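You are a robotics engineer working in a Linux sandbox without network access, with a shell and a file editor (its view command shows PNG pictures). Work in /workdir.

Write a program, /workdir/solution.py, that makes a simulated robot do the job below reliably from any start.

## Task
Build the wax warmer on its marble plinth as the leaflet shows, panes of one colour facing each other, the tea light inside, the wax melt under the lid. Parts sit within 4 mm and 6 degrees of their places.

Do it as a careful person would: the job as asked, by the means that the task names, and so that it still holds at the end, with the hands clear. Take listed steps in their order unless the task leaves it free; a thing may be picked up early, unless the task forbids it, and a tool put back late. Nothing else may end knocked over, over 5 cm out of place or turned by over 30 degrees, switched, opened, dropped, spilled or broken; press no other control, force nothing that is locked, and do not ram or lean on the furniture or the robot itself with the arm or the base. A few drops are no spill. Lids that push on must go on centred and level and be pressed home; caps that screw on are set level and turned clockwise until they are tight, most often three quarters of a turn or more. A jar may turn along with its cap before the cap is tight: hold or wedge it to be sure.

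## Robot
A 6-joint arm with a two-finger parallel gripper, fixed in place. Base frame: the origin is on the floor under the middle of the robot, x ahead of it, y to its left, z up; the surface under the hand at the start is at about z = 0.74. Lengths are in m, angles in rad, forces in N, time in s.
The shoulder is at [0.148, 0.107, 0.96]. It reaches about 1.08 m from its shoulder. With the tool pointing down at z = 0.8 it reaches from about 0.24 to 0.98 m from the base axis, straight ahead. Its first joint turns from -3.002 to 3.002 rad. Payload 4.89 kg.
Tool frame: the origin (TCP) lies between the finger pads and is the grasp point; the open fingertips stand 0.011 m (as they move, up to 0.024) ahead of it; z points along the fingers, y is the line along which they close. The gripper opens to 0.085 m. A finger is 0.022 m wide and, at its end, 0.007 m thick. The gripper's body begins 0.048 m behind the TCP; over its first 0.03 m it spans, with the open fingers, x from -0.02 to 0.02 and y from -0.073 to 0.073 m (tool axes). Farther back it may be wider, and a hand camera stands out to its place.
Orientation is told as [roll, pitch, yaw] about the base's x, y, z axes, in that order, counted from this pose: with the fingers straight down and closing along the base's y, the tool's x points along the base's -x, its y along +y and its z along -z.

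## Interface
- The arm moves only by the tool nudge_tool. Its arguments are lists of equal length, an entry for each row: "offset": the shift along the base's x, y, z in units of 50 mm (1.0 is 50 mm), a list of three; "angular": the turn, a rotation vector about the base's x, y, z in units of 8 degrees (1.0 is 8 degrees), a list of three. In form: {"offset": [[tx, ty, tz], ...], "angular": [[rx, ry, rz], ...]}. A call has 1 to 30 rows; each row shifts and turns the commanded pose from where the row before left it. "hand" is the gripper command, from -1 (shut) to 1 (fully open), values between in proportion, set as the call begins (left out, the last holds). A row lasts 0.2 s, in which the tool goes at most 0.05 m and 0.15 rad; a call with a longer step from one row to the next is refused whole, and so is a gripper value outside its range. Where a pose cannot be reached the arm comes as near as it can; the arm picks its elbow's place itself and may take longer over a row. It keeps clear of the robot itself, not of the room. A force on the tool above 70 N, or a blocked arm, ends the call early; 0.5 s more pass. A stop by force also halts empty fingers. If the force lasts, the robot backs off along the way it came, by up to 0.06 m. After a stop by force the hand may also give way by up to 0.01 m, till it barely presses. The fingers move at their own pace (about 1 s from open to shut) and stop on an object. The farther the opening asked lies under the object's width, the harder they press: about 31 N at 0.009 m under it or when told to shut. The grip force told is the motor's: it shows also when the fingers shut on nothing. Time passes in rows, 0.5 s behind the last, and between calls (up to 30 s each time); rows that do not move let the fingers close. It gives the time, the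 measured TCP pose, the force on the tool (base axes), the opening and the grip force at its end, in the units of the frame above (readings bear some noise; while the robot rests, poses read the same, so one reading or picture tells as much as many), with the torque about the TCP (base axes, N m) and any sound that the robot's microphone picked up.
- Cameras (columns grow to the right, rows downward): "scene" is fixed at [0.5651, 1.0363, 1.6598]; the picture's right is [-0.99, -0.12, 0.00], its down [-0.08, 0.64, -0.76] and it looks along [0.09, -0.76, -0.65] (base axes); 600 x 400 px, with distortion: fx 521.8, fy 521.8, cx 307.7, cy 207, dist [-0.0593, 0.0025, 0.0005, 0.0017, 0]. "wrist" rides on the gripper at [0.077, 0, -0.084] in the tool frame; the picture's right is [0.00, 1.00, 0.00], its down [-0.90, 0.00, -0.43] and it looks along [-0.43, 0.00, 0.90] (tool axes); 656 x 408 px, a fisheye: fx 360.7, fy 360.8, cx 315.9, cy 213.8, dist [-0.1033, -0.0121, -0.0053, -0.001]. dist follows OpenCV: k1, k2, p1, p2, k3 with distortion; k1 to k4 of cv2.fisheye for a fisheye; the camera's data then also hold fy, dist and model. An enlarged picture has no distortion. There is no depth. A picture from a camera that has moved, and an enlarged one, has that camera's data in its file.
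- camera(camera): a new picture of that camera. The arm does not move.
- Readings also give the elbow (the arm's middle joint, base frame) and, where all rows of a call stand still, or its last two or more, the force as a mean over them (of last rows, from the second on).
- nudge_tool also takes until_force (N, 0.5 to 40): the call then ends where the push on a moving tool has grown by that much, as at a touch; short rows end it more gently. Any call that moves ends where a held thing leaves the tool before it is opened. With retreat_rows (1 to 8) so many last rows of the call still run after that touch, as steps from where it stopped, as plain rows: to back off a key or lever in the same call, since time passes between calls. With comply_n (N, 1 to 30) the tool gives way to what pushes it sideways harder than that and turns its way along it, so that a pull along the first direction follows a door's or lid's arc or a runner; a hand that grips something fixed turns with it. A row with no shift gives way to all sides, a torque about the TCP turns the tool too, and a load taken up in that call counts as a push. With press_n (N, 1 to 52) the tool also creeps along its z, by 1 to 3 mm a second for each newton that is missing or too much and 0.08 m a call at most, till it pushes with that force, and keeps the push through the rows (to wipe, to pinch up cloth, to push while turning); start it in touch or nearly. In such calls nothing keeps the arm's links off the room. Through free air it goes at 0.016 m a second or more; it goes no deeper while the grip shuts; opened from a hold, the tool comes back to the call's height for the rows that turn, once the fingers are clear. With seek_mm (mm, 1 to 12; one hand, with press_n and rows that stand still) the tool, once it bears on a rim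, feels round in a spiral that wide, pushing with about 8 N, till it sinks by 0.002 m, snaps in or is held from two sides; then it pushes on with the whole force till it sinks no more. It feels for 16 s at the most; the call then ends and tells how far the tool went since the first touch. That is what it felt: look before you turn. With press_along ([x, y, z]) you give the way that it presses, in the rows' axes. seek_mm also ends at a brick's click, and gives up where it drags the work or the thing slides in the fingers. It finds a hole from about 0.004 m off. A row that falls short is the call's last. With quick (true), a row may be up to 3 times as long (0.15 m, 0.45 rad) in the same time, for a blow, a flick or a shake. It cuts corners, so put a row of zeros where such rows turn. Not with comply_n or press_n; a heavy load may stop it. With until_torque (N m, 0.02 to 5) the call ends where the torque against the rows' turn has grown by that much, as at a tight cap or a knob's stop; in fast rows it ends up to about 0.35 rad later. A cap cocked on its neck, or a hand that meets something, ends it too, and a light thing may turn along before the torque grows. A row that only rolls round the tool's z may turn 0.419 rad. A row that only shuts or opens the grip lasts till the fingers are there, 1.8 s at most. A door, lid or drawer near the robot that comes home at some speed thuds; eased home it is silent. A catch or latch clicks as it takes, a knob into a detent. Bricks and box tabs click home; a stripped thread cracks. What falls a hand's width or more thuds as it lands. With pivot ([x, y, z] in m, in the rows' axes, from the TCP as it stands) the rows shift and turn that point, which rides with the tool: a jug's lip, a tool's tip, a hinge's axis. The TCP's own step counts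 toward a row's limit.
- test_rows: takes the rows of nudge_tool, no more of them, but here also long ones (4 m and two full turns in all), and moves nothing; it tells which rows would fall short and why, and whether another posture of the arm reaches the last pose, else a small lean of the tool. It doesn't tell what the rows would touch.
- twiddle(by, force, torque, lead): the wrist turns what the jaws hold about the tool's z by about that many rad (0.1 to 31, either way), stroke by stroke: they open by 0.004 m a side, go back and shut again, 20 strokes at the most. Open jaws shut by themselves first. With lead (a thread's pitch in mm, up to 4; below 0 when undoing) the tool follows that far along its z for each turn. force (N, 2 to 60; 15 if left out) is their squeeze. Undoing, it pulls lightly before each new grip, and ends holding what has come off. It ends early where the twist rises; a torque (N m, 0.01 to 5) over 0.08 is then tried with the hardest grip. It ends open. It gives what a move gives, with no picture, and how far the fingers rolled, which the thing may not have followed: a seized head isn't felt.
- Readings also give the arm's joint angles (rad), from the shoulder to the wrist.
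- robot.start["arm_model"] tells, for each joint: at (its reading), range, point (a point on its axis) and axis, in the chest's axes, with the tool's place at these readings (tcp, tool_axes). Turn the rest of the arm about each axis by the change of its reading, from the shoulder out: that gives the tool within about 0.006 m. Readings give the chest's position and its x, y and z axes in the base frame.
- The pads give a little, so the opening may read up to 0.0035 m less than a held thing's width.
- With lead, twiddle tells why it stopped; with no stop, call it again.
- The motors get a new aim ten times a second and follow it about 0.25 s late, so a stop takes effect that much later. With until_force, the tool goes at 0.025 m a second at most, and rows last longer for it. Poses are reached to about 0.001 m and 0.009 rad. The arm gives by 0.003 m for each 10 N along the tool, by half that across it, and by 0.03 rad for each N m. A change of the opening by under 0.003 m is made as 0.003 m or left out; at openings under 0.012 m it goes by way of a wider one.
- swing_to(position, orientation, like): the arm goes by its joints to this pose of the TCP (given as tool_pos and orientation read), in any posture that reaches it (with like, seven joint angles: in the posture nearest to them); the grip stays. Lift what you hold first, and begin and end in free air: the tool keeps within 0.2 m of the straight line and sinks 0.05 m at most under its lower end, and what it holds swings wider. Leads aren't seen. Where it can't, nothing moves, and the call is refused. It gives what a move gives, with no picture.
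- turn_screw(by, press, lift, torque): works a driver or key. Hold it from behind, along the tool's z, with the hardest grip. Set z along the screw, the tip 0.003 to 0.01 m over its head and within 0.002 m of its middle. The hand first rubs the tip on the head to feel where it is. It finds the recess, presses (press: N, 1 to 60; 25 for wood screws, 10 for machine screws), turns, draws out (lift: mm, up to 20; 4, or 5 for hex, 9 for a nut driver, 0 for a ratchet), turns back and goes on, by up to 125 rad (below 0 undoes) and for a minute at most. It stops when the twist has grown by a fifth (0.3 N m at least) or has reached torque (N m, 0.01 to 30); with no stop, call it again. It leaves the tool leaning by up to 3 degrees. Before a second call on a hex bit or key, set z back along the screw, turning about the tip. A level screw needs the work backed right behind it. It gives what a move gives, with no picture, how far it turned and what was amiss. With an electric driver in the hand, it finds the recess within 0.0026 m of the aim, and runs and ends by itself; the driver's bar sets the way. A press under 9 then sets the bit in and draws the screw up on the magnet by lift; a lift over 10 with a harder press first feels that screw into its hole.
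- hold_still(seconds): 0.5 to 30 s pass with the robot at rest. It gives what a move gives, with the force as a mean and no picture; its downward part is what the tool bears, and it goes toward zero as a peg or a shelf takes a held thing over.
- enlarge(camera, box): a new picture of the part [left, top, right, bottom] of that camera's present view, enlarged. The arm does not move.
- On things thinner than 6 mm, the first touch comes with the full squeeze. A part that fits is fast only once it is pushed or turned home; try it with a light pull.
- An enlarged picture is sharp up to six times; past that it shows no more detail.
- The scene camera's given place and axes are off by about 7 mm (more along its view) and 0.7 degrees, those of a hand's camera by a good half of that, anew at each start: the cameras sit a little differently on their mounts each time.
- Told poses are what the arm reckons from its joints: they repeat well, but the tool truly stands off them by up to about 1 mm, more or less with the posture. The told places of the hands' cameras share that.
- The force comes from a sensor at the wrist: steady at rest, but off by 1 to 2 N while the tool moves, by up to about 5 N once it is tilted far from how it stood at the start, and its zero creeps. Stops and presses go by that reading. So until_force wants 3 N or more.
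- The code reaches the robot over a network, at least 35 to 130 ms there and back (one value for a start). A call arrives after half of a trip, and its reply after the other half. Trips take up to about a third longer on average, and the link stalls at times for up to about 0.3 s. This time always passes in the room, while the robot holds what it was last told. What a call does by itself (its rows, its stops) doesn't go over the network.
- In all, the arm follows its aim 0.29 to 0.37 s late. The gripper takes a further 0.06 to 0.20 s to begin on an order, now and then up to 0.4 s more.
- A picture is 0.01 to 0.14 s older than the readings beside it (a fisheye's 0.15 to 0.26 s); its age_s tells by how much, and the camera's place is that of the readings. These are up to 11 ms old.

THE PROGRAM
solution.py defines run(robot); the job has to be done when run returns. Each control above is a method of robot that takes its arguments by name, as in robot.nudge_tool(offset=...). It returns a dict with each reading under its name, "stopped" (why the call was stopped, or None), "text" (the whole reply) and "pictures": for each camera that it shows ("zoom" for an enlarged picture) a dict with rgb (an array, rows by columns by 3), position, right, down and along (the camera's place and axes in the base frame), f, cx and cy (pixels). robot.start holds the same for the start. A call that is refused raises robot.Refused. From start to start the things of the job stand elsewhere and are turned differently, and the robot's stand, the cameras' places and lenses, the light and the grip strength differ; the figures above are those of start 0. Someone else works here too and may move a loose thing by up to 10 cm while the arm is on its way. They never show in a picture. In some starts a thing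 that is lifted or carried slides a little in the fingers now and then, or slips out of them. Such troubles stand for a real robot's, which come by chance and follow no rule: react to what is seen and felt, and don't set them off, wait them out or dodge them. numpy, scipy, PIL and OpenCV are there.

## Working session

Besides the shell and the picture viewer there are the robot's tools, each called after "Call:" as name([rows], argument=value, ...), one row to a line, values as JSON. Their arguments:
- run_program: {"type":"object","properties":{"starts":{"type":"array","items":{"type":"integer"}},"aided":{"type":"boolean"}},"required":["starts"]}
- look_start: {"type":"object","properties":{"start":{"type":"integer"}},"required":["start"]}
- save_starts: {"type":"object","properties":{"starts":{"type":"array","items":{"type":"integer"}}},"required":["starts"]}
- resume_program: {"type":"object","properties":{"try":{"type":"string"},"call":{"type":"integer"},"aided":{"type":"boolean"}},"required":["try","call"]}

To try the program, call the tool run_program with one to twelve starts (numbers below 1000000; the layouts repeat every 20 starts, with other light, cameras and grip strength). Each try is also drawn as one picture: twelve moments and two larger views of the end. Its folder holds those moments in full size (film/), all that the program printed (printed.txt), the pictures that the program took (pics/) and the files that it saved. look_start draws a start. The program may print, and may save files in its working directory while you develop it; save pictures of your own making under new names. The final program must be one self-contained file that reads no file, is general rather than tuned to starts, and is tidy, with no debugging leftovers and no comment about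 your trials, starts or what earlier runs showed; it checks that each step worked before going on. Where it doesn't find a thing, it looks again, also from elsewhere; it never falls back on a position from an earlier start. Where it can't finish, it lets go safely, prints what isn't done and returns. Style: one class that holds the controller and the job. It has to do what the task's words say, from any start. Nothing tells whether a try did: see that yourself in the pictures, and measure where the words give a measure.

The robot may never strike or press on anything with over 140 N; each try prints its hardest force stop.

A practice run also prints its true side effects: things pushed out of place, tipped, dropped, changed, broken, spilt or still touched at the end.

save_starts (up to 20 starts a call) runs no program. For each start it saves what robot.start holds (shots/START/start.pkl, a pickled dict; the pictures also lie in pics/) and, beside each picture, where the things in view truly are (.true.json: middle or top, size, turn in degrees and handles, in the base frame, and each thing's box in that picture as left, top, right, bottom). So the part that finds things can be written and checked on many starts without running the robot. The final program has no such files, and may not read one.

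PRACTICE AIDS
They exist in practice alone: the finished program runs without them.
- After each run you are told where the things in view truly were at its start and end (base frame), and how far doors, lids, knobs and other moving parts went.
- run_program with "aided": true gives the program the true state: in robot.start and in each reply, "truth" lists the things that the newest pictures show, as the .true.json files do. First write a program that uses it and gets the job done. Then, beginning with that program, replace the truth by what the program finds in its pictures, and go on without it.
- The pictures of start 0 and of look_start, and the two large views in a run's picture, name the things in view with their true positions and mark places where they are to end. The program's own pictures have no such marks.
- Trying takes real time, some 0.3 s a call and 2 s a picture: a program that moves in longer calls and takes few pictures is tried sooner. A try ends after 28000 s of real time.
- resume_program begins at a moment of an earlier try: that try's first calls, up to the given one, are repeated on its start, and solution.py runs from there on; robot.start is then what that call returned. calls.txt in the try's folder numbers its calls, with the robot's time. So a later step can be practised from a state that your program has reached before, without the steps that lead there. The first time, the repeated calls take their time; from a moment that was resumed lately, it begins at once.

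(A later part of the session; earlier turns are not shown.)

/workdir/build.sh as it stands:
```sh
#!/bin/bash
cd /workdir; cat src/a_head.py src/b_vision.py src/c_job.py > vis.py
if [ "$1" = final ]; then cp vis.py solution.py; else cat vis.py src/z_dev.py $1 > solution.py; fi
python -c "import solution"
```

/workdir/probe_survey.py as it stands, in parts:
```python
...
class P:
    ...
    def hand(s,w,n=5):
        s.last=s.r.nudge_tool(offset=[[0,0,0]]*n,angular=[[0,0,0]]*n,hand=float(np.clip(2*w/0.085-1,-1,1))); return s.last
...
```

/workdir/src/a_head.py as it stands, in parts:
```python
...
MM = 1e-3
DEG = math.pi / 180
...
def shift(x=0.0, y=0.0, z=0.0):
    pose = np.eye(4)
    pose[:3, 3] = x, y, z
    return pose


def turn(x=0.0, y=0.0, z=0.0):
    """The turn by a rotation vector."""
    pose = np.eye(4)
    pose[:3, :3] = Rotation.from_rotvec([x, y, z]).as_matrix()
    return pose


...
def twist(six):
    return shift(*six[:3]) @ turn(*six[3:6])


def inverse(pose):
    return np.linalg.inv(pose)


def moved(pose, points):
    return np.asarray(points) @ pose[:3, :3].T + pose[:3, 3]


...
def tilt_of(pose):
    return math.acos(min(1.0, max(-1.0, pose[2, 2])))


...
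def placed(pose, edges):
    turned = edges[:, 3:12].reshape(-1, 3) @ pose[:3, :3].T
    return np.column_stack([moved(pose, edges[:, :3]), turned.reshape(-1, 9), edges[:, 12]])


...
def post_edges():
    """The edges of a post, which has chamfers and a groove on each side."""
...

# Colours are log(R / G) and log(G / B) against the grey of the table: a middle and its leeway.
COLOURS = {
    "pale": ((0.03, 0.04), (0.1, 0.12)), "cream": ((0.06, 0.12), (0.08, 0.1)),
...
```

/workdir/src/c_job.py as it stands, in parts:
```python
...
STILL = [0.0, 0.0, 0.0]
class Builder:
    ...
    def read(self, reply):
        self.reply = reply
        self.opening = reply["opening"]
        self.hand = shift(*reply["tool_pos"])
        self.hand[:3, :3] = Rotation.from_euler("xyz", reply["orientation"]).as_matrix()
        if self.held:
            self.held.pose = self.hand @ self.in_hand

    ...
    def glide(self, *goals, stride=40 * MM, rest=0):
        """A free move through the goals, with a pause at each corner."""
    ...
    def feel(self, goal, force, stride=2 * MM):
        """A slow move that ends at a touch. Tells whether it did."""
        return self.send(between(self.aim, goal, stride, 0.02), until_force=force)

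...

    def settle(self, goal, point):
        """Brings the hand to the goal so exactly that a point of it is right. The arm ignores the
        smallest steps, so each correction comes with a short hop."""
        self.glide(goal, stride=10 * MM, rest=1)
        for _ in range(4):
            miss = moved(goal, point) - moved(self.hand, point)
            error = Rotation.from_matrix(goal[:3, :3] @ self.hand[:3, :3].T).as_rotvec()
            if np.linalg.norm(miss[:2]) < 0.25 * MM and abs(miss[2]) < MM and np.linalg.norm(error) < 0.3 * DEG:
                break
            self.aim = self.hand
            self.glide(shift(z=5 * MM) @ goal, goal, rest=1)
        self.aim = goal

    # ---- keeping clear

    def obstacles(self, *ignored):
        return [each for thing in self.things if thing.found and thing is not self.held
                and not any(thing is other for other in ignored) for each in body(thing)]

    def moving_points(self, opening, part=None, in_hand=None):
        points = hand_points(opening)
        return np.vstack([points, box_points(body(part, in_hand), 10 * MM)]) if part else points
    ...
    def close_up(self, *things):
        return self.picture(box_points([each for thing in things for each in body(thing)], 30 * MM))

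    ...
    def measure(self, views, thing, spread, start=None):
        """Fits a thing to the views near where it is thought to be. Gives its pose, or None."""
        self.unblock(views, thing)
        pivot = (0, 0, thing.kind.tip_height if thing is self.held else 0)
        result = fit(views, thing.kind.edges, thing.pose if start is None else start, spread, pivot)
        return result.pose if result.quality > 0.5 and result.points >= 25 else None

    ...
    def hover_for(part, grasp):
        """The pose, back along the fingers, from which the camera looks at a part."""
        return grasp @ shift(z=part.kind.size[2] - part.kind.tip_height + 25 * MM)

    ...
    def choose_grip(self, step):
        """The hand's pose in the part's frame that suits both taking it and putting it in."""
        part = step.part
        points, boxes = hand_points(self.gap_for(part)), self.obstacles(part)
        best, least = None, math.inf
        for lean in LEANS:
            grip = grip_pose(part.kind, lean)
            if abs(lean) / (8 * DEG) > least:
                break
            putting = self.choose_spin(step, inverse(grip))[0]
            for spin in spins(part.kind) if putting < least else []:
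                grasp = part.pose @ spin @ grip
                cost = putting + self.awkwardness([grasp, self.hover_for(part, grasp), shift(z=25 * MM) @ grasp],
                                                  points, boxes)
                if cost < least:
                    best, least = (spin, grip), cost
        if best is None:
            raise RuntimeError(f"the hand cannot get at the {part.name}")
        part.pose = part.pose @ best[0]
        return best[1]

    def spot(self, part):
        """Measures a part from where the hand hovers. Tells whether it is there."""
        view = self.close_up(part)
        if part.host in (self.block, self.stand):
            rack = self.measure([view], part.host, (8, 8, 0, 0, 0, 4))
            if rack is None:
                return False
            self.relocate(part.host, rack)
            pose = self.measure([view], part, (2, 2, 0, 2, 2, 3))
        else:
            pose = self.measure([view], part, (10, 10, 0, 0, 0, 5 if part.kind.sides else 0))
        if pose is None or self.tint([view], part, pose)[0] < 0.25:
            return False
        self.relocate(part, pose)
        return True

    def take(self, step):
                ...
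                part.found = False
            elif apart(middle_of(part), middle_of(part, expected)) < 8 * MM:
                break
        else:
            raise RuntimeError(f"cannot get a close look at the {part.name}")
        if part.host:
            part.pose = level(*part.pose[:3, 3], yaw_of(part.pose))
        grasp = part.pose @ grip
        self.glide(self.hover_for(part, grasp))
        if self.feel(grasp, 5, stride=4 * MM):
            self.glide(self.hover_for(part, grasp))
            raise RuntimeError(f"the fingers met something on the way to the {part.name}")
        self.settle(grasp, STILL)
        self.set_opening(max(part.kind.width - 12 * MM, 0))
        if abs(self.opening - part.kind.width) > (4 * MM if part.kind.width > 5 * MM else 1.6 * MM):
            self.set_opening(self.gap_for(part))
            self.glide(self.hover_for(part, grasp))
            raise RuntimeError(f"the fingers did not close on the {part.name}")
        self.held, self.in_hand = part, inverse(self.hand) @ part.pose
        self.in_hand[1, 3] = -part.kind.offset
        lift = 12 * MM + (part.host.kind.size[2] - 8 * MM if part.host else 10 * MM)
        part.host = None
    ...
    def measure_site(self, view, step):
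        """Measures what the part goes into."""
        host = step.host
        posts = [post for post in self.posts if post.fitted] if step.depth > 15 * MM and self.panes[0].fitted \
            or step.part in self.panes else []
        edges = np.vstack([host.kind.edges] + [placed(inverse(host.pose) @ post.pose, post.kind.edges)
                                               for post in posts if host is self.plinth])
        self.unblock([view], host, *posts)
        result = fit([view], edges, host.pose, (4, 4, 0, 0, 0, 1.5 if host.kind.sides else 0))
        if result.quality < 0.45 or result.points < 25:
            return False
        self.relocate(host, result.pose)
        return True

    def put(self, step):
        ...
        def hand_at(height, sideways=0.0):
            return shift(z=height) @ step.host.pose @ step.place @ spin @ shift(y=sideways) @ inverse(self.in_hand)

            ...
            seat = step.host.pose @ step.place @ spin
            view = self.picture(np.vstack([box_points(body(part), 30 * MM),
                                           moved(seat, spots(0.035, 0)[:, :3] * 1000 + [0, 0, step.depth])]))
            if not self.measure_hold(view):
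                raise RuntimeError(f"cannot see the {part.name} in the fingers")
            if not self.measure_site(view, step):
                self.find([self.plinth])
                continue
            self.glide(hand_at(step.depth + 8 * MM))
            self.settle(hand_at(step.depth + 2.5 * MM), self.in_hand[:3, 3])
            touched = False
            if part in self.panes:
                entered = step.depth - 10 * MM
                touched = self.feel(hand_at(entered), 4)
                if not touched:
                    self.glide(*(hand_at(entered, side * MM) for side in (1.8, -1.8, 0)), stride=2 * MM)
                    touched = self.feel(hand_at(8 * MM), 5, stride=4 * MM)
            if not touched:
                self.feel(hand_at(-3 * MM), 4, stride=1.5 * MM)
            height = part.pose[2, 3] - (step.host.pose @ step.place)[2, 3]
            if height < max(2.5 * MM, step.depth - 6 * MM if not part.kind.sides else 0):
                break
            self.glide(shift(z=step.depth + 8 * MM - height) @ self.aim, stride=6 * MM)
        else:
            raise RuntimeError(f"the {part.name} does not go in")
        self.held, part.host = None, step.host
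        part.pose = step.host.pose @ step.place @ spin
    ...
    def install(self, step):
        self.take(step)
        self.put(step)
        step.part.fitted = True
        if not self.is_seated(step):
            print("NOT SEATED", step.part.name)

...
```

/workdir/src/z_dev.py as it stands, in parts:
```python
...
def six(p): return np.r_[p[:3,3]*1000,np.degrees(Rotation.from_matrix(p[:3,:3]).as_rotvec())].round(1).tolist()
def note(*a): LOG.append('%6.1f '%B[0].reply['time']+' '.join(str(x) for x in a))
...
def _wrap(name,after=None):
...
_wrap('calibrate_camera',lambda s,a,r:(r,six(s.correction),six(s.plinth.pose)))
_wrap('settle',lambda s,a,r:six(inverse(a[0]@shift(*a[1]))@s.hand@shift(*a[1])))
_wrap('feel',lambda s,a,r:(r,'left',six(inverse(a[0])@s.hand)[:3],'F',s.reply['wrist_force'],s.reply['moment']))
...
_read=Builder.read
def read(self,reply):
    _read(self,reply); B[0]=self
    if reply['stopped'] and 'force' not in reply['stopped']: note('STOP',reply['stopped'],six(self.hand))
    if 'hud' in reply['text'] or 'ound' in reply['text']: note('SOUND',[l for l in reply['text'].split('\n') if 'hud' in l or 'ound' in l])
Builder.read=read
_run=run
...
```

View /workdir/pics/m1.png

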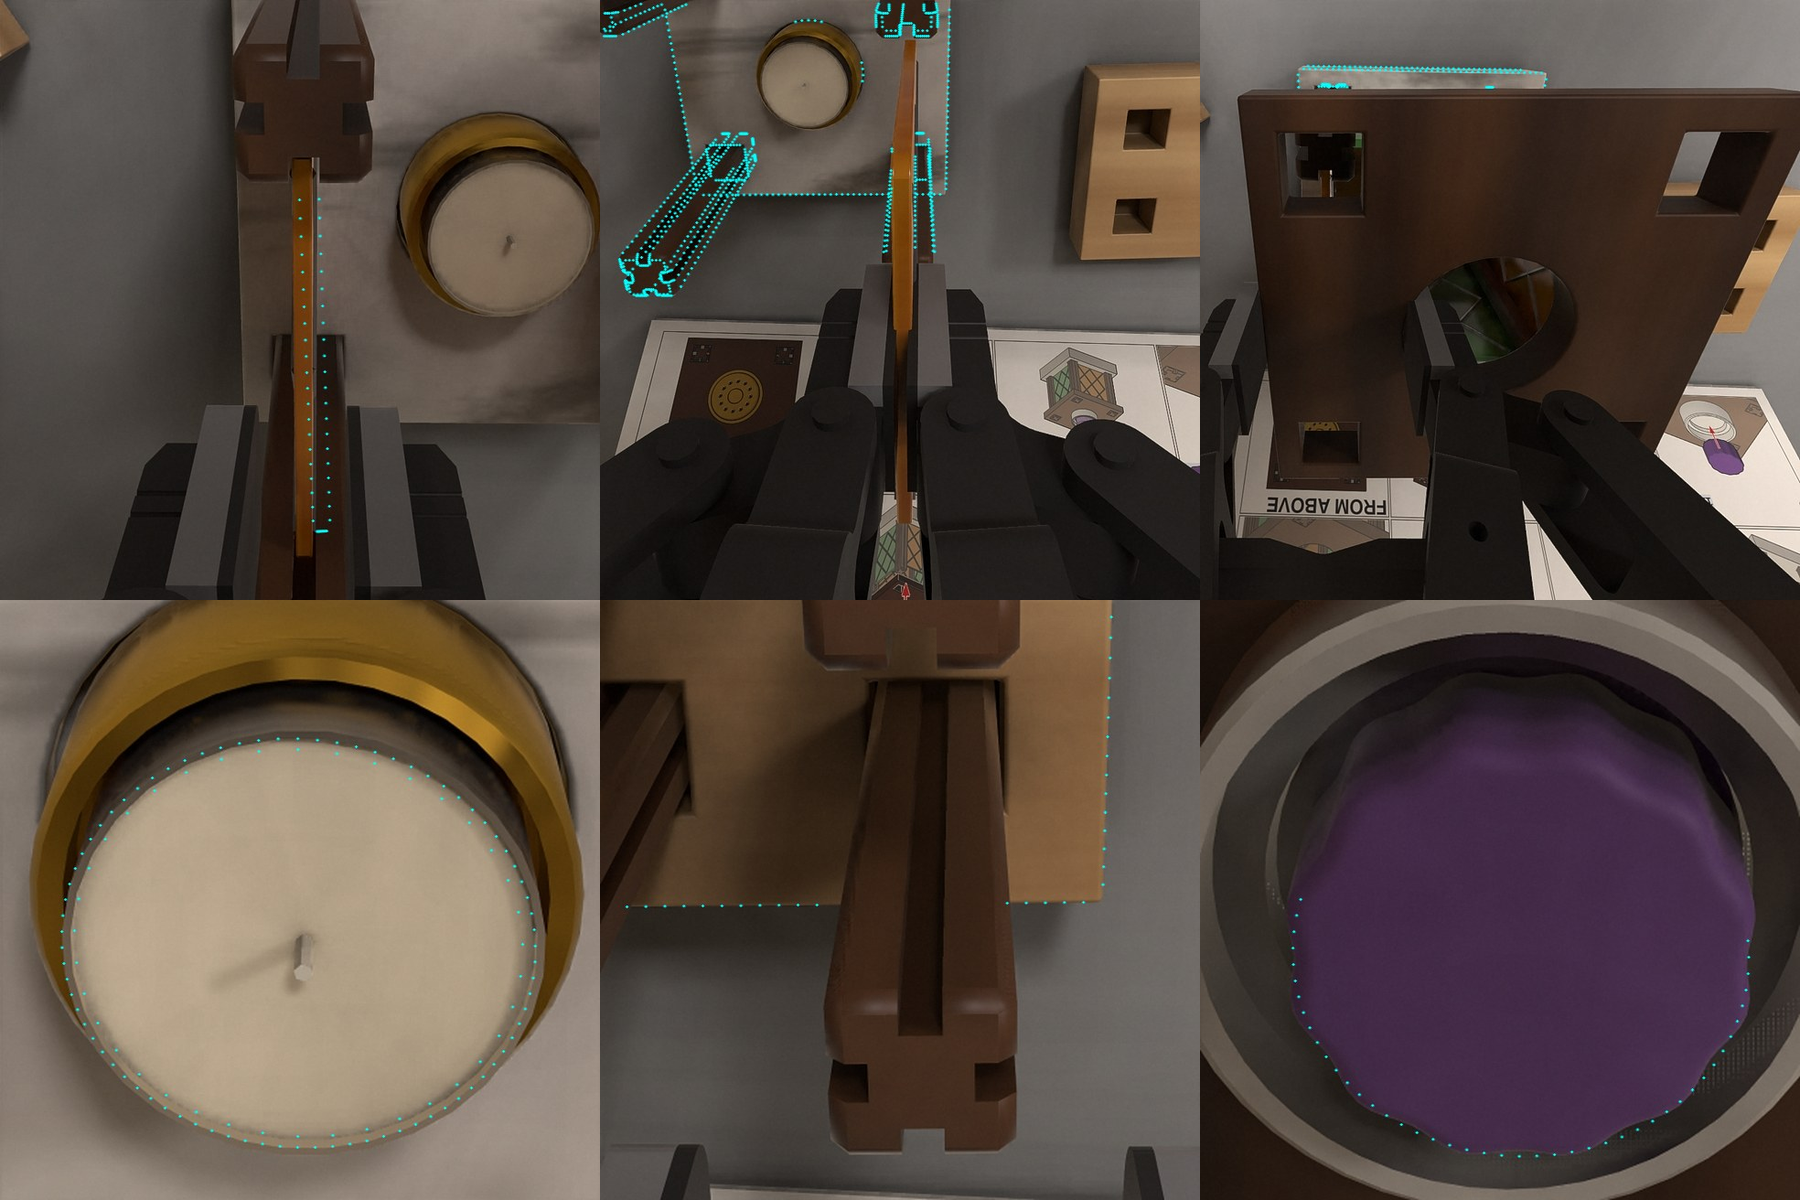

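```bash
cd /workdir; python - <<'E'
s=open('src/c_job.py').read()
a=s.index("    def settle"); b=s.index("    # ---- keeping clear")
s=s[:a]+'''    def settle(self, goal, point=STILL, within=0.35 * MM):
        """Brings the hand to the goal so exactly that a point of it is right. The arm ignores the
        smallest steps, so it comes in by a short hop and twist."""
        for _ in range(3):
            self.glide(shift(z=5 * MM) @ goal @ turn(z=1.5 * DEG), goal, stride=15 * MM, rest=1)
            miss = moved(goal, point) - moved(self.hand, point)
            if np.linalg.norm(miss[:2]) < within and tilt_of(inverse(goal) @ self.hand) < 0.3 * DEG:
                break
            self.aim = self.hand
        self.aim = goal

'''+s[b:]
s=s.replace("""        self.glide(self.hover_for(part, grasp))
        if self.feel(grasp, 5""","""        self.settle(self.hover_for(part, grasp), within=0.6 * MM)
        if self.feel(grasp, 5""").replace("        self.settle(grasp, STILL)\n","")
s=s.replace("""            self.glide(hand_at(step.depth + 8 * MM))
""","")
s=s.replace("        view = self.close_up(part)\n        if part.host in","        view = self.close_up(part, *[part.host] * (part.host is not None))\n        if part.host in")
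s=s.replace("placed(inverse(host.pose) @ post.pose, post.kind.edges)","placed(inverse(host.pose) @ post.pose, POST_TOP)")
s=s.replace("self.feel(hand_at(-3 * MM), 4, stride=1.5 * MM)","self.feel(hand_at(-3 * MM), 10 if part in self.posts else 4, stride=1.5 * MM)")
s=s.replace("""        part = step.part
        view = self.close_up(part)
        pose = self.measure([view], part, (3, 3, 4, 4, 4, 4 if""","""        part = step.part
        if part in self.panes:
            self.glide(shift(z=25 * MM) @ self.aim @ shift(y=20 * MM), rest=2)
        view = self.close_up(part)
        pose = self.measure([view], part, (3, 3, 4, 4, 4, 4 if""")
s=s.replace("""        self.take(step)
        self.put(step)
        step.part.fitted = True
""","""        for attempt in range(3):
            try:
                if not self.held:
                    self.take(step)
                self.put(step)
                break
            except RuntimeError as trouble:
                print(trouble)
                step.part.found = bool(self.held)
        else:
            raise RuntimeError("gave up")
        step.part.fitted = True
""")
open('src/c_job.py','w').write(s)
s=open('src/a_head.py').read()
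s=s.replace('''
# Colours are log''','''POST_TOP = post_edges()[post_edges()[:, 2] > 0.1]

# Colours are log''')
open('src/a_head.py','w').write(s)
s=open('src/z_dev.py').read()
s=s.replace("_wrap('settle',lambda s,a,r:six(inverse(a[0]@shift(*a[1]))@s.hand@shift(*a[1])))","_wrap('settle',lambda s,a,r:six(inverse(a[0]@shift(*(a[1] if len(a)>1 else STILL)))@s.hand@shift(*(a[1] if len(a)>1 else STILL))))")
s=s.replace("""    _read(self,reply); B[0]=self
""","""    _read(self,reply); B[0]=self
    if reply['stopped'] and 'force' not in reply['stopped']: note(reply['text'].replace('\\n',' | ')[:700])
""")
open('src/z_dev.py','w').write(s)
E
./build.sh
```

```text
(no output)
```

Call:
run_program(starts=[0,1,2,4,5,6,7,8])

```text
start 0: the program ran to its end; ended at 339 s after 167 calls; force stops 0; side effects: none; picture: runs/012_start0/film.png
truly, at the start (base frame, m): marble plinth middle [0.599, -0.003, 0.754], turned -107.0 degrees; grooved post middle [0.799, 0.057, 0.81], turned -96.0 degrees; grooved post middle [0.794, 0.009, 0.81], turned -96.0 degrees; grooved post middle [0.847, 0.052, 0.81], turned -96.0 degrees; grooved post middle [0.842, 0.004, 0.81], turned -96.0 degrees; orange pane middle [0.727, -0.133, 0.792], turned -6.0 degrees; green pane middle [0.723, -0.173, 0.792], turned -6.0 degrees; orange pane middle [0.718, -0.213, 0.792], turned -6.0 degrees; green pane middle [0.714, -0.253, 0.792], turned -6.0 degrees; top frame middle [0.796, 0.243, 0.747], turned 0.0 degrees; candle cup middle [0.841, -0.182, 0.751], turned -55.0 degrees; cream tea light middle [0.608, -0.326, 0.747], turned -103.0 degrees; melting dish middle [0.772, -0.363, 0.753], turned 82.0 degrees; wax melt middle [0.845, -0.475, 0.749], turned -151.0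 degrees; pierced lid middle [0.772, 0.398, 0.759], turned 169.0 degrees; pane stand middle [0.72, -0.193, 0.753], turned -6.0 degrees
truly, at the end (base frame, m): marble plinth middle [0.599, -0.003, 0.754], turned -107.0 degrees; grooved post middle [0.569, 0.055, 0.81], turned -108.0 degrees; grooved post middle [0.542, -0.033, 0.81], turned -107.0 degrees; grooved post middle [0.657, 0.028, 0.81], turned 165.0 degrees; grooved post middle [0.63, -0.06, 0.81], turned -107.0 degrees; orange pane middle [0.644, -0.017, 0.812], turned 73.0 degrees; green pane middle [0.723, -0.173, 0.792], turned -6.0 degrees; orange pane middle [0.555, 0.011, 0.812], turned 74.0 degrees; green pane middle [0.714, -0.253, 0.792], turned -6.0 degrees; top frame middle [0.796, 0.243, 0.747], turned 0.0 degrees; candle cup middle [0.599, -0.003, 0.773], turned -117.0 degrees; cream tea light middle [0.599, -0.003, 0.784], turned -103.0 degrees; melting dish middle [0.772, -0.363, 0.753], turned 82.0 degrees; wax melt middle [0.845, -0.475, 0.749], turned -151.0 degrees; pierced lid middle [0.772, 0.398, 0.759], turned 169.0 degrees; post block middle [0.821, 0.03, 0.755], turned -96.0 degrees
~~~~~~~~~~~~~~~~~~^^
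  File "solution.py", line 1172, in work
    self.install(step)
    ~~~~~~~~~~~~^^^^^^
  File "solution.py", line 1204, in g
    try: r=f(self,*a,**k)
           ~^^^^^^^^^^^^^
  File "solution.py", line 1166, in install
    if not self.is_seated(step):
           ~~~~~~~~~~~~~~^^^^^^
  File "solution.py", line 1204, in g
    try: r=f(self,*a,**k)
           ~^^^^^^^^^^^^^
  File "solution.py", line 1144, in is_seated
    if part in self.panes:
       ^^^^^^^^^^^^^^^^^^
ValueError: The truth value of an array with more than one element is ambiguous. Use a.any() or a.all()

start 1: the program ran to its end; ended at 371 s after 182 calls; force stops 0; side effects: none; picture: runs/012_start1/film.png
truly, at the start (base frame, m): marble plinth middle [0.811, -0.029, 0.754], turned 96.0 degrees; grooved post middle [0.548, 0.08, 0.81], turned -73.0 degrees; grooved post middle [0.562, 0.034, 0.81], turned -73.0 degrees; grooved post middle [0.594, 0.095, 0.81], turned -73.0 degrees; grooved post middle [0.608, 0.049, 0.81], turned -73.0 degrees; orange pane middle [0.729, -0.19, 0.792], turned -12.0 degrees; green pane middle [0.721, -0.229, 0.792], turned -12.0 degrees; orange pane middle [0.713, -0.269, 0.792], turned -12.0 degrees; green pane middle [0.705, -0.308, 0.792], turned -12.0 degrees; top frame middle [0.639, 0.271, 0.747], turned 36.0 degrees; candle cup middle [0.579, -0.062, 0.751], turned -78.0 degrees; cream tea light middle [0.547, -0.301, 0.747], turned -10.0 degrees; melting dish middle [0.443, -0.107, 0.753], turned -3.0 degrees; wax melt middle [0.714, -0.457, 0.749], turned -170.0 degrees; pierced lid middle [0.61, 0.458, 0.759], turned -76.0 degrees; pane stand middle [0.717, -0.249, 0.753], turned -12.0 degrees
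truly, at the end (base frame, m): marble plinth middle [0.811, -0.029, 0.754], turned 96.0 degrees; grooved post middle [0.76, 0.012, 0.81], turned 6.0 degrees; grooved post middle [0.77, -0.08, 0.81], turned -84.0 degrees; grooved post middle [0.852, 0.022, 0.81], turned -84.0 degrees; grooved post middle [0.861, -0.07, 0.81], turned -84.0 degrees; orange pane middle [0.816, -0.075, 0.812], turned 6.0 degrees; green pane middle [0.721, -0.229, 0.792], turned -12.0 degrees; orange pane middle [0.805, 0.017, 0.812], turned 6.0 degrees; green pane middle [0.705, -0.308, 0.792], turned -12.0 degrees; top frame middle [0.639, 0.271, 0.747], turned 36.0 degrees; candle cup middle [0.811, -0.029, 0.773], turned -69.0 degrees; cream tea light middle [0.811, -0.029, 0.784], turned -3.0 degrees; melting dish middle [0.443, -0.107, 0.753], turned -3.0 degrees; wax melt middle [0.714, -0.457, 0.749], turned -170.0 degrees; pierced lid middle [0.61, 0.458, 0.759], turned -76.0 degrees; pane stand middle [0.717, -0.249, 0.753], turned -12.0 degrees
~~~~~~~~~~~~~~~~~~^^
  File "solution.py", line 1172, in work
    self.install(step)
    ~~~~~~~~~~~~^^^^^^
  File "solution.py", line 1204, in g
    try: r=f(self,*a,**k)
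           ~^^^^^^^^^^^^^
  File "solution.py", line 1166, in install
    if not self.is_seated(step):
           ~~~~~~~~~~~~~~^^^^^^
  File "solution.py", line 1204, in g
    try: r=f(self,*a,**k)
           ~^^^^^^^^^^^^^
  File "solution.py", line 1144, in is_seated
    if part in self.panes:
       ^^^^^^^^^^^^^^^^^^
ValueError: The truth value of an array with more than one element is ambiguous. Use a.any() or a.all()

start 2: the program ran to its end; ended at 334 s after 161 calls; force stops 0; side effects: none; picture: runs/012_start2/film.png
truly, at the start (base frame, m): marble plinth middle [0.712, -0.002, 0.754], turned 64.0 degrees; grooved post middle [0.694, 0.181, 0.81], turned -67.0 degrees; grooved post middle [0.712, 0.137, 0.81], turned -67.0 degrees; grooved post middle [0.738, 0.2, 0.81], turned -67.0 degrees; grooved post middle [0.756, 0.156, 0.81], turned -67.0 degrees; orange pane middle [0.552, -0.032, 0.792], turned -14.0 degrees; green pane middle [0.542, -0.071, 0.792], turned -14.0 degrees; orange pane middle [0.532, -0.109, 0.792], turned -14.0 degrees; green pane middle [0.522, -0.148, 0.792], turned -14.0 degrees; top frame middle [0.617, 0.419, 0.747], turned 147.0 degrees; candle cup middle [0.795, -0.245, 0.751], turned -142.0 degrees; cream tea light middle [0.451, -0.468, 0.747], turned 126.0 degrees; melting dish middle [0.665, -0.509, 0.753], turned 13.0 degrees; wax melt middle [0.666, -0.297, 0.749], turned -19.0 degrees; pierced lid middle [0.477, 0.123, 0.759], turned 146.0 degrees; post block middle [0.725, 0.169, 0.755], turned -67.0 degrees
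truly, at the end (base frame, m): marble plinth middle [0.712, -0.002, 0.754], turned 64.0 degrees; grooved post middle [0.65, -0.023, 0.81], turned -25.0 degrees; grooved post middle [0.733, -0.063, 0.81], turned -116.0 degrees; grooved post middle [0.69, 0.059, 0.81], turned -116.0 degrees; grooved post middle [0.773, 0.02, 0.81], turned -116.0 degrees; orange pane middle [0.67, 0.018, 0.812], turned 65.0 degrees; green pane middle [0.542, -0.071, 0.792], turned -14.0 degrees; orange pane middle [0.753, -0.02, 0.812], turned 65.0 degrees; green pane middle [0.522, -0.148, 0.792], turned -14.0 degrees; top frame middle [0.617, 0.419, 0.747], turned 147.0 degrees; candle cup middle [0.712, -0.001, 0.773], turned -138.0 degrees; cream tea light middle [0.711, -0.001, 0.784], turned 132.0 degrees; melting dish middle [0.665, -0.509, 0.753], turned 13.0 degrees; wax melt middle [0.666, -0.297, 0.749], turned -19.0 degrees; pierced lid middle [0.477, 0.123, 0.759], turned 146.0 degrees; post block middle [0.725, 0.169, 0.755], turned -67.0 degrees
NOT SEATED tea light
~~~~~~~~~~~~~~~~~~^^
  File "solution.py", line 1172, in work
    self.install(step)
    ~~~~~~~~~~~~^^^^^^
  File "solution.py", line 1204, in g
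    try: r=f(self,*a,**k)
           ~^^^^^^^^^^^^^
  File "solution.py", line 1166, in install
    if not self.is_seated(step):
           ~~~~~~~~~~~~~~^^^^^^
  File "solution.py", line 1204, in g
    try: r=f(self,*a,**k)
           ~^^^^^^^^^^^^^
  File "solution.py", line 1144, in is_seated
    if part in self.panes:
       ^^^^^^^^^^^^^^^^^^
ValueError: The truth value of an array with more than one element is ambiguous. Use a.any() or a.all()

start 4: the program ran to its end; ended at 317 s after 161 calls; force stops 0; side effects: none; picture: runs/012_start4/film.png
truly, at the start (base frame, m): marble plinth middle [0.81, 0.02, 0.754], turned 5.0 degrees; grooved post middle [0.576, 0.042, 0.81], turned -66.0 degrees; grooved post middle [0.596, -0.002, 0.81], turned -66.0 degrees; grooved post middle [0.62, 0.061, 0.81], turned -66.0 degrees; grooved post middle [0.639, 0.018, 0.81], turned -66.0 degrees; orange pane middle [0.516, -0.115, 0.792], turned -18.0 degrees; green pane middle [0.503, -0.153, 0.792], turned -18.0 degrees; orange pane middle [0.49, -0.191, 0.792], turned -18.0 degrees; green pane middle [0.478, -0.229, 0.792], turned -18.0 degrees; top frame middle [0.433, 0.326, 0.747], turned 59.0 degrees; candle cup middle [0.669, -0.515, 0.751], turned -96.0 degrees; cream tea light middle [0.782, -0.204, 0.747], turned -7.0 degrees; melting dish middle [0.73, -0.348, 0.753], turned -149.0 degrees; wax melt middle [0.584, -0.366, 0.749], turned -1.0 degrees; pierced lid middle [0.644, 0.238, 0.759], turned 113.0 degrees; post block middle [0.608, 0.03, 0.755], turned -66.0 degrees
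truly, at the end (base frame, m): marble plinth middle [0.81, 0.02, 0.754], turned 5.0 degrees; grooved post middle [0.76, 0.061, 0.81], turned 5.0 degrees; grooved post middle [0.768, -0.03, 0.81], turned -85.0 degrees; grooved post middle [0.852, 0.069, 0.81], turned -85.0 degrees; grooved post middle [0.859, -0.022, 0.81], turned -85.0 degrees; orange pane middle [0.813, -0.026, 0.812], turned 5.0 degrees; green pane middle [0.503, -0.153, 0.792], turned -18.0 degrees; orange pane middle [0.806, 0.065, 0.812], turned 5.0 degrees; green pane middle [0.478, -0.229, 0.792], turned -18.0 degrees; top frame middle [0.433, 0.326, 0.747], turned 59.0 degrees; candle cup middle [0.811, 0.019, 0.773], turned -91.0 degrees; cream tea light middle [0.81, 0.019, 0.784], turned -3.0 degrees; melting dish middle [0.73, -0.348, 0.753], turned -149.0 degrees; wax melt middle [0.584, -0.366, 0.749], turned -1.0 degrees; pierced lid middle [0.644, 0.238, 0.759], turned 113.0 degrees; leaflet middle [1.004, -0.069, 0.873], turned -88.0 degrees
NOT SEATED tea light
~~~~~~~~~~~~~~~~~~^^
  File "solution.py", line 1172, in work
    self.install(step)
    ~~~~~~~~~~~~^^^^^^
  File "solution.py", line 1204, in g
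    try: r=f(self,*a,**k)
           ~^^^^^^^^^^^^^
  File "solution.py", line 1166, in install
    if not self.is_seated(step):
           ~~~~~~~~~~~~~~^^^^^^
  File "solution.py", line 1204, in g
    try: r=f(self,*a,**k)
           ~^^^^^^^^^^^^^
  File "solution.py", line 1144, in is_seated
    if part in self.panes:
       ^^^^^^^^^^^^^^^^^^
ValueError: The truth value of an array with more than one element is ambiguous. Use a.any() or a.all()

start 5: the program ran to its end; ended at 344 s after 172 calls; force stops 0; side effects: none; picture: runs/012_start5/film.png
truly, at the start (base frame, m): marble plinth middle [0.828, -0.136, 0.754], turned -87.0 degrees; grooved post middle [0.577, -0.009, 0.81], turned -77.0 degrees; grooved post middle [0.588, -0.056, 0.81], turned -77.0 degrees; grooved post middle [0.624, 0.001, 0.81], turned -77.0 degrees; grooved post middle [0.635, -0.046, 0.81], turned -77.0 degrees; orange pane middle [0.737, -0.28, 0.792], turned 29.0 degrees; green pane middle [0.756, -0.315, 0.792], turned 29.0 degrees; orange pane middle [0.776, -0.35, 0.792], turned 29.0 degrees; green pane middle [0.795, -0.385, 0.792], turned 29.0 degrees; top frame middle [0.636, 0.145, 0.747], turned -118.0 degrees; candle cup middle [0.632, -0.22, 0.751], turned -56.0 degrees; cream tea light middle [0.6, -0.377, 0.747], turned 58.0 degrees; melting dish middle [0.793, -0.491, 0.753], turned -64.0 degrees; wax melt middle [0.504, -0.586, 0.749], turned 39.0 degrees; pierced lid middle [0.564, 0.321, 0.759], turned -22.0 degrees; post block middle [0.606, -0.027, 0.755], turned -77.0 degrees
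truly, at the end (base frame, m): marble plinth middle [0.828, -0.136, 0.754], turned -87.0 degrees; grooved post middle [0.779, -0.093, 0.81], turned 4.0 degrees; grooved post middle [0.785, -0.185, 0.81], turned -87.0 degrees; grooved post middle [0.871, -0.087, 0.81], turned -86.0 degrees; grooved post middle [0.876, -0.18, 0.81], turned -86.0 degrees; orange pane middle [0.831, -0.183, 0.812], turned 3.0 degrees; green pane middle [0.756, -0.315, 0.792], turned 29.0 degrees; orange pane middle [0.826, -0.09, 0.812], turned 3.0 degrees; green pane middle [0.795, -0.385, 0.792], turned 29.0 degrees; top frame middle [0.636, 0.145, 0.747], turned -118.0 degrees; candle cup middle [0.828, -0.136, 0.773], turned -52.0 degrees; cream tea light middle [0.828, -0.136, 0.784], turned 63.0 degrees; melting dish middle [0.793, -0.491, 0.753], turned -64.0 degrees; wax melt middle [0.504, -0.586, 0.749], turned 39.0 degrees; pierced lid middle [0.564, 0.321, 0.759], turned -22.0 degrees; pane stand middle [0.766, -0.332, 0.753], turned 29.0 degrees
~~~~~~~~~~~~~~~~~~^^
  File "solution.py", line 1172, in work
    self.install(step)
    ~~~~~~~~~~~~^^^^^^
  File "solution.py", line 1204, in g
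    try: r=f(self,*a,**k)
           ~^^^^^^^^^^^^^
  File "solution.py", line 1166, in install
    if not self.is_seated(step):
           ~~~~~~~~~~~~~~^^^^^^
  File "solution.py", line 1204, in g
    try: r=f(self,*a,**k)
           ~^^^^^^^^^^^^^
  File "solution.py", line 1144, in is_seated
    if part in self.panes:
       ^^^^^^^^^^^^^^^^^^
ValueError: The truth value of an array with more than one element is ambiguous. Use a.any() or a.all()

start 6: the program ran to its end; ended at 429 s after 218 calls; force stops 0; side effects: none; picture: runs/012_start6/film.png
truly, at the start (base frame, m): marble plinth middle [0.772, -0.16, 0.754], turned -93.0 degrees; grooved post middle [0.594, -0.054, 0.81], turned -122.0 degrees; grooved post middle [0.569, -0.095, 0.81], turned -122.0 degrees; grooved post middle [0.635, -0.079, 0.81], turned -122.0 degrees; grooved post middle [0.61, -0.12, 0.81], turned -122.0 degrees; orange pane middle [0.738, -0.285, 0.792], turned 6.0 degrees; green pane middle [0.742, -0.325, 0.792], turned 6.0 degrees; orange pane middle [0.746, -0.365, 0.792], turned 6.0 degrees; green pane middle [0.75, -0.405, 0.792], turned 6.0 degrees; top frame middle [0.576, 0.133, 0.747], turned -158.0 degrees; candle cup middle [0.889, -0.322, 0.751], turned 9.0 degrees; cream tea light middle [0.701, -0.636, 0.747], turned 171.0 degrees; melting dish middle [0.569, -0.503, 0.753], turned 5.0 degrees; wax melt middle [0.622, -0.376, 0.749], turned -90.0 degrees; pierced lid middle [0.721, 0.302, 0.759], turned -14.0 degrees; post block middle [0.602, -0.087, 0.755], turned -122.0 degrees
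truly, at the end (base frame, m): marble plinth middle [0.772, -0.16, 0.754], turned -93.0 degrees; grooved post middle [0.73, -0.111, 0.81], turned -93.0 degrees; grooved post middle [0.724, -0.203, 0.81], turned -94.0 degrees; grooved post middle [0.821, -0.117, 0.81], turned 177.0 degrees; grooved post middle [0.816, -0.209, 0.81], turned -93.0 degrees; orange pane middle [0.818, -0.164, 0.812], turned 86.0 degrees; green pane middle [0.742, -0.325, 0.792], turned 6.0 degrees; orange pane middle [0.727, -0.157, 0.812], turned 87.0 degrees; green pane middle [0.75, -0.405, 0.792], turned 6.0 degrees; top frame middle [0.576, 0.133, 0.747], turned -158.0 degrees; candle cup middle [0.772, -0.16, 0.773], turned -32.0 degrees; cream tea light middle [0.771, -0.16, 0.784], turned 168.0 degrees; melting dish middle [0.569, -0.503, 0.753], turned 5.0 degrees; wax melt middle [0.622, -0.376, 0.749], turned -90.0 degrees; pierced lid middle [0.721, 0.302, 0.759], turned -14.0 degrees; leaflet middle [1.004, -0.019, 0.873], turned -84.0 degrees
the tea light does not go in
~~~~~~~~~~~~~~~~~~^^
  File "solution.py", line 1172, in work
    self.install(step)
    ~~~~~~~~~~~~^^^^^^
  File "solution.py", line 1204, in g
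    try: r=f(self,*a,**k)
           ~^^^^^^^^^^^^^
  File "solution.py", line 1166, in install
    if not self.is_seated(step):
           ~~~~~~~~~~~~~~^^^^^^
  File "solution.py", line 1204, in g
    try: r=f(self,*a,**k)
           ~^^^^^^^^^^^^^
  File "solution.py", line 1144, in is_seated
    if part in self.panes:
       ^^^^^^^^^^^^^^^^^^
ValueError: The truth value of an array with more than one element is ambiguous. Use a.any() or a.all()

start 7: the program ran to its end; ended at 266 s after 148 calls; force stops 0; side effects: ww light is still touched; picture: runs/012_start7/film.png
truly, at the start (base frame, m): marble plinth middle [0.626, 0.003, 0.754], turned 178.0 degrees; grooved post middle [0.648, 0.174, 0.81], turned -73.0 degrees; grooved post middle [0.662, 0.128, 0.81], turned -73.0 degrees; grooved post middle [0.694, 0.188, 0.81], turned -73.0 degrees; grooved post middle [0.708, 0.142, 0.81], turned -73.0 degrees; orange pane middle [0.625, -0.129, 0.792], turned -7.0 degrees; green pane middle [0.621, -0.168, 0.792], turned -7.0 degrees; orange pane middle [0.616, -0.208, 0.792], turned -7.0 degrees; green pane middle [0.612, -0.248, 0.792], turned -7.0 degrees; top frame middle [0.693, 0.337, 0.747], turned -19.0 degrees; candle cup middle [0.442, -0.095, 0.751], turned 45.0 degrees; cream tea light middle [0.801, -0.396, 0.747], turned 130.0 degrees; melting dish middle [0.783, -0.144, 0.753], turned -141.0 degrees; wax melt middle [0.826, -0.294, 0.749], turned 103.0 degrees; pierced lid middle [0.413, 0.287, 0.759], turned -140.0 degrees; pane stand middle [0.619, -0.188, 0.753], turned -7.0 degrees
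truly, at the end (base frame, m): marble plinth middle [0.626, 0.003, 0.754], turned 178.0 degrees; grooved post middle [0.648, 0.174, 0.81], turned -73.0 degrees; grooved post middle [0.662, 0.128, 0.81], turned -73.0 degrees; grooved post middle [0.694, 0.188, 0.81], turned -73.0 degrees; grooved post middle [0.708, 0.142, 0.81], turned -73.0 degrees; orange pane middle [0.625, -0.129, 0.792], turned -7.0 degrees; green pane middle [0.621, -0.168, 0.792], turned -7.0 degrees; orange pane middle [0.616, -0.208, 0.792], turned -7.0 degrees; green pane middle [0.612, -0.248, 0.792], turned -7.0 degrees; top frame middle [0.693, 0.337, 0.747], turned -19.0 degrees; candle cup middle [0.626, 0.003, 0.773], turned 43.0 degrees; cream tea light middle [0.625, 0.003, 0.8], turned 129.0 degrees; melting dish middle [0.783, -0.144, 0.753], turned -141.0 degrees; wax melt middle [0.826, -0.294, 0.749], turned 103.0 degrees; pierced lid middle [0.413, 0.287, 0.759], turned -140.0 degrees; post block middle [0.678, 0.158, 0.755], turned -73.0 degrees
the candle cup has left the fingers
the tea light does not go in
the tea light does not go in
the tea light does not go in
Traceback (most recent call last):
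  File "solution.py", line 1229, in run
    try: _run(robot)
         ~~~~^^^^^^^
  File "solution.py", line 1177, in run
    Builder(robot).work()
    ~~~~~~~~~~~~~~~~~~~^^
  File "solution.py", line 1172, in work
    self.install(step)
    ~~~~~~~~~~~~^^^^^^
  File "solution.py", line 1204, in g
    try: r=f(self,*a,**k)
           ~^^^^^^^^^^^^^
  File "solution.py", line 1164, in install
    raise RuntimeError("gave up")
RuntimeError: gave up

start 8: the program ran to its end; ended at 320 s after 160 calls; force stops 0; side effects: none; picture: runs/012_start8/film.png
truly, at the start (base frame, m): marble plinth middle [0.709, -0.152, 0.754], turned 85.0 degrees; grooved post middle [0.617, 0.017, 0.81], turned -75.0 degrees; grooved post middle [0.629, -0.03, 0.81], turned -75.0 degrees; grooved post middle [0.663, 0.029, 0.81], turned -75.0 degrees; grooved post middle [0.675, -0.018, 0.81], turned -75.0 degrees; orange pane middle [0.715, -0.271, 0.792], turned -1.0 degrees; green pane middle [0.714, -0.311, 0.792], turned -1.0 degrees; orange pane middle [0.713, -0.351, 0.792], turned -1.0 degrees; green pane middle [0.712, -0.391, 0.792], turned -1.0 degrees; top frame middle [0.738, 0.18, 0.747], turned -81.0 degrees; candle cup middle [0.579, -0.232, 0.751], turned 132.0 degrees; cream tea light middle [0.757, -0.597, 0.747], turned -108.0 degrees; melting dish middle [0.566, -0.38, 0.753], turned -62.0 degrees; wax melt middle [0.865, -0.493, 0.749], turned 79.0 degrees; pierced lid middle [0.824, 0.022, 0.759], turned 112.0 degrees; pane stand middle [0.713, -0.331, 0.753], turned -1.0 degrees
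truly, at the end (base frame, m): marble plinth middle [0.709, -0.152, 0.754], turned 85.0 degrees; grooved post middle [0.659, -0.194, 0.81], turned -5.0 degrees; grooved post middle [0.75, -0.202, 0.81], turned -96.0 degrees; grooved post middle [0.668, -0.101, 0.81], turned -95.0 degrees; grooved post middle [0.759, -0.11, 0.81], turned -95.0 degrees; orange pane middle [0.663, -0.147, 0.812], turned 85.0 degrees; green pane middle [0.714, -0.311, 0.792], turned -1.0 degrees; orange pane middle [0.755, -0.155, 0.812], turned 84.0 degrees; green pane middle [0.712, -0.391, 0.792], turned -1.0 degrees; top frame middle [0.738, 0.18, 0.747], turned -81.0 degrees; candle cup middle [0.709, -0.151, 0.773], turned 126.0 degrees; cream tea light middle [0.709, -0.151, 0.784], turned -113.0 degrees; melting dish middle [0.566, -0.38, 0.753], turned -62.0 degrees; pierced lid middle [0.824, 0.022, 0.759], turned 112.0 degrees; pane stand middle [0.713, -0.331, 0.753], turned -1.0 degrees; post block middle [0.646, 0.0, 0.755], turned -75.0 degrees
~~~~~~~~~~~~~~~~~~^^
  File "solution.py", line 1172, in work
    self.install(step)
    ~~~~~~~~~~~~^^^^^^
  File "solution.py", line 1204, in g
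    try: r=f(self,*a,**k)
           ~^^^^^^^^^^^^^
  File "solution.py", line 1166, in install
    if not self.is_seated(step):
           ~~~~~~~~~~~~~~^^^^^^
  File "solution.py", line 1204, in g
    try: r=f(self,*a,**k)
           ~^^^^^^^^^^^^^
  File "solution.py", line 1144, in is_seated
    if part in self.panes:
       ^^^^^^^^^^^^^^^^^^
ValueError: The truth value of an array with more than one element is ambiguous. Use a.any() or a.all()
```

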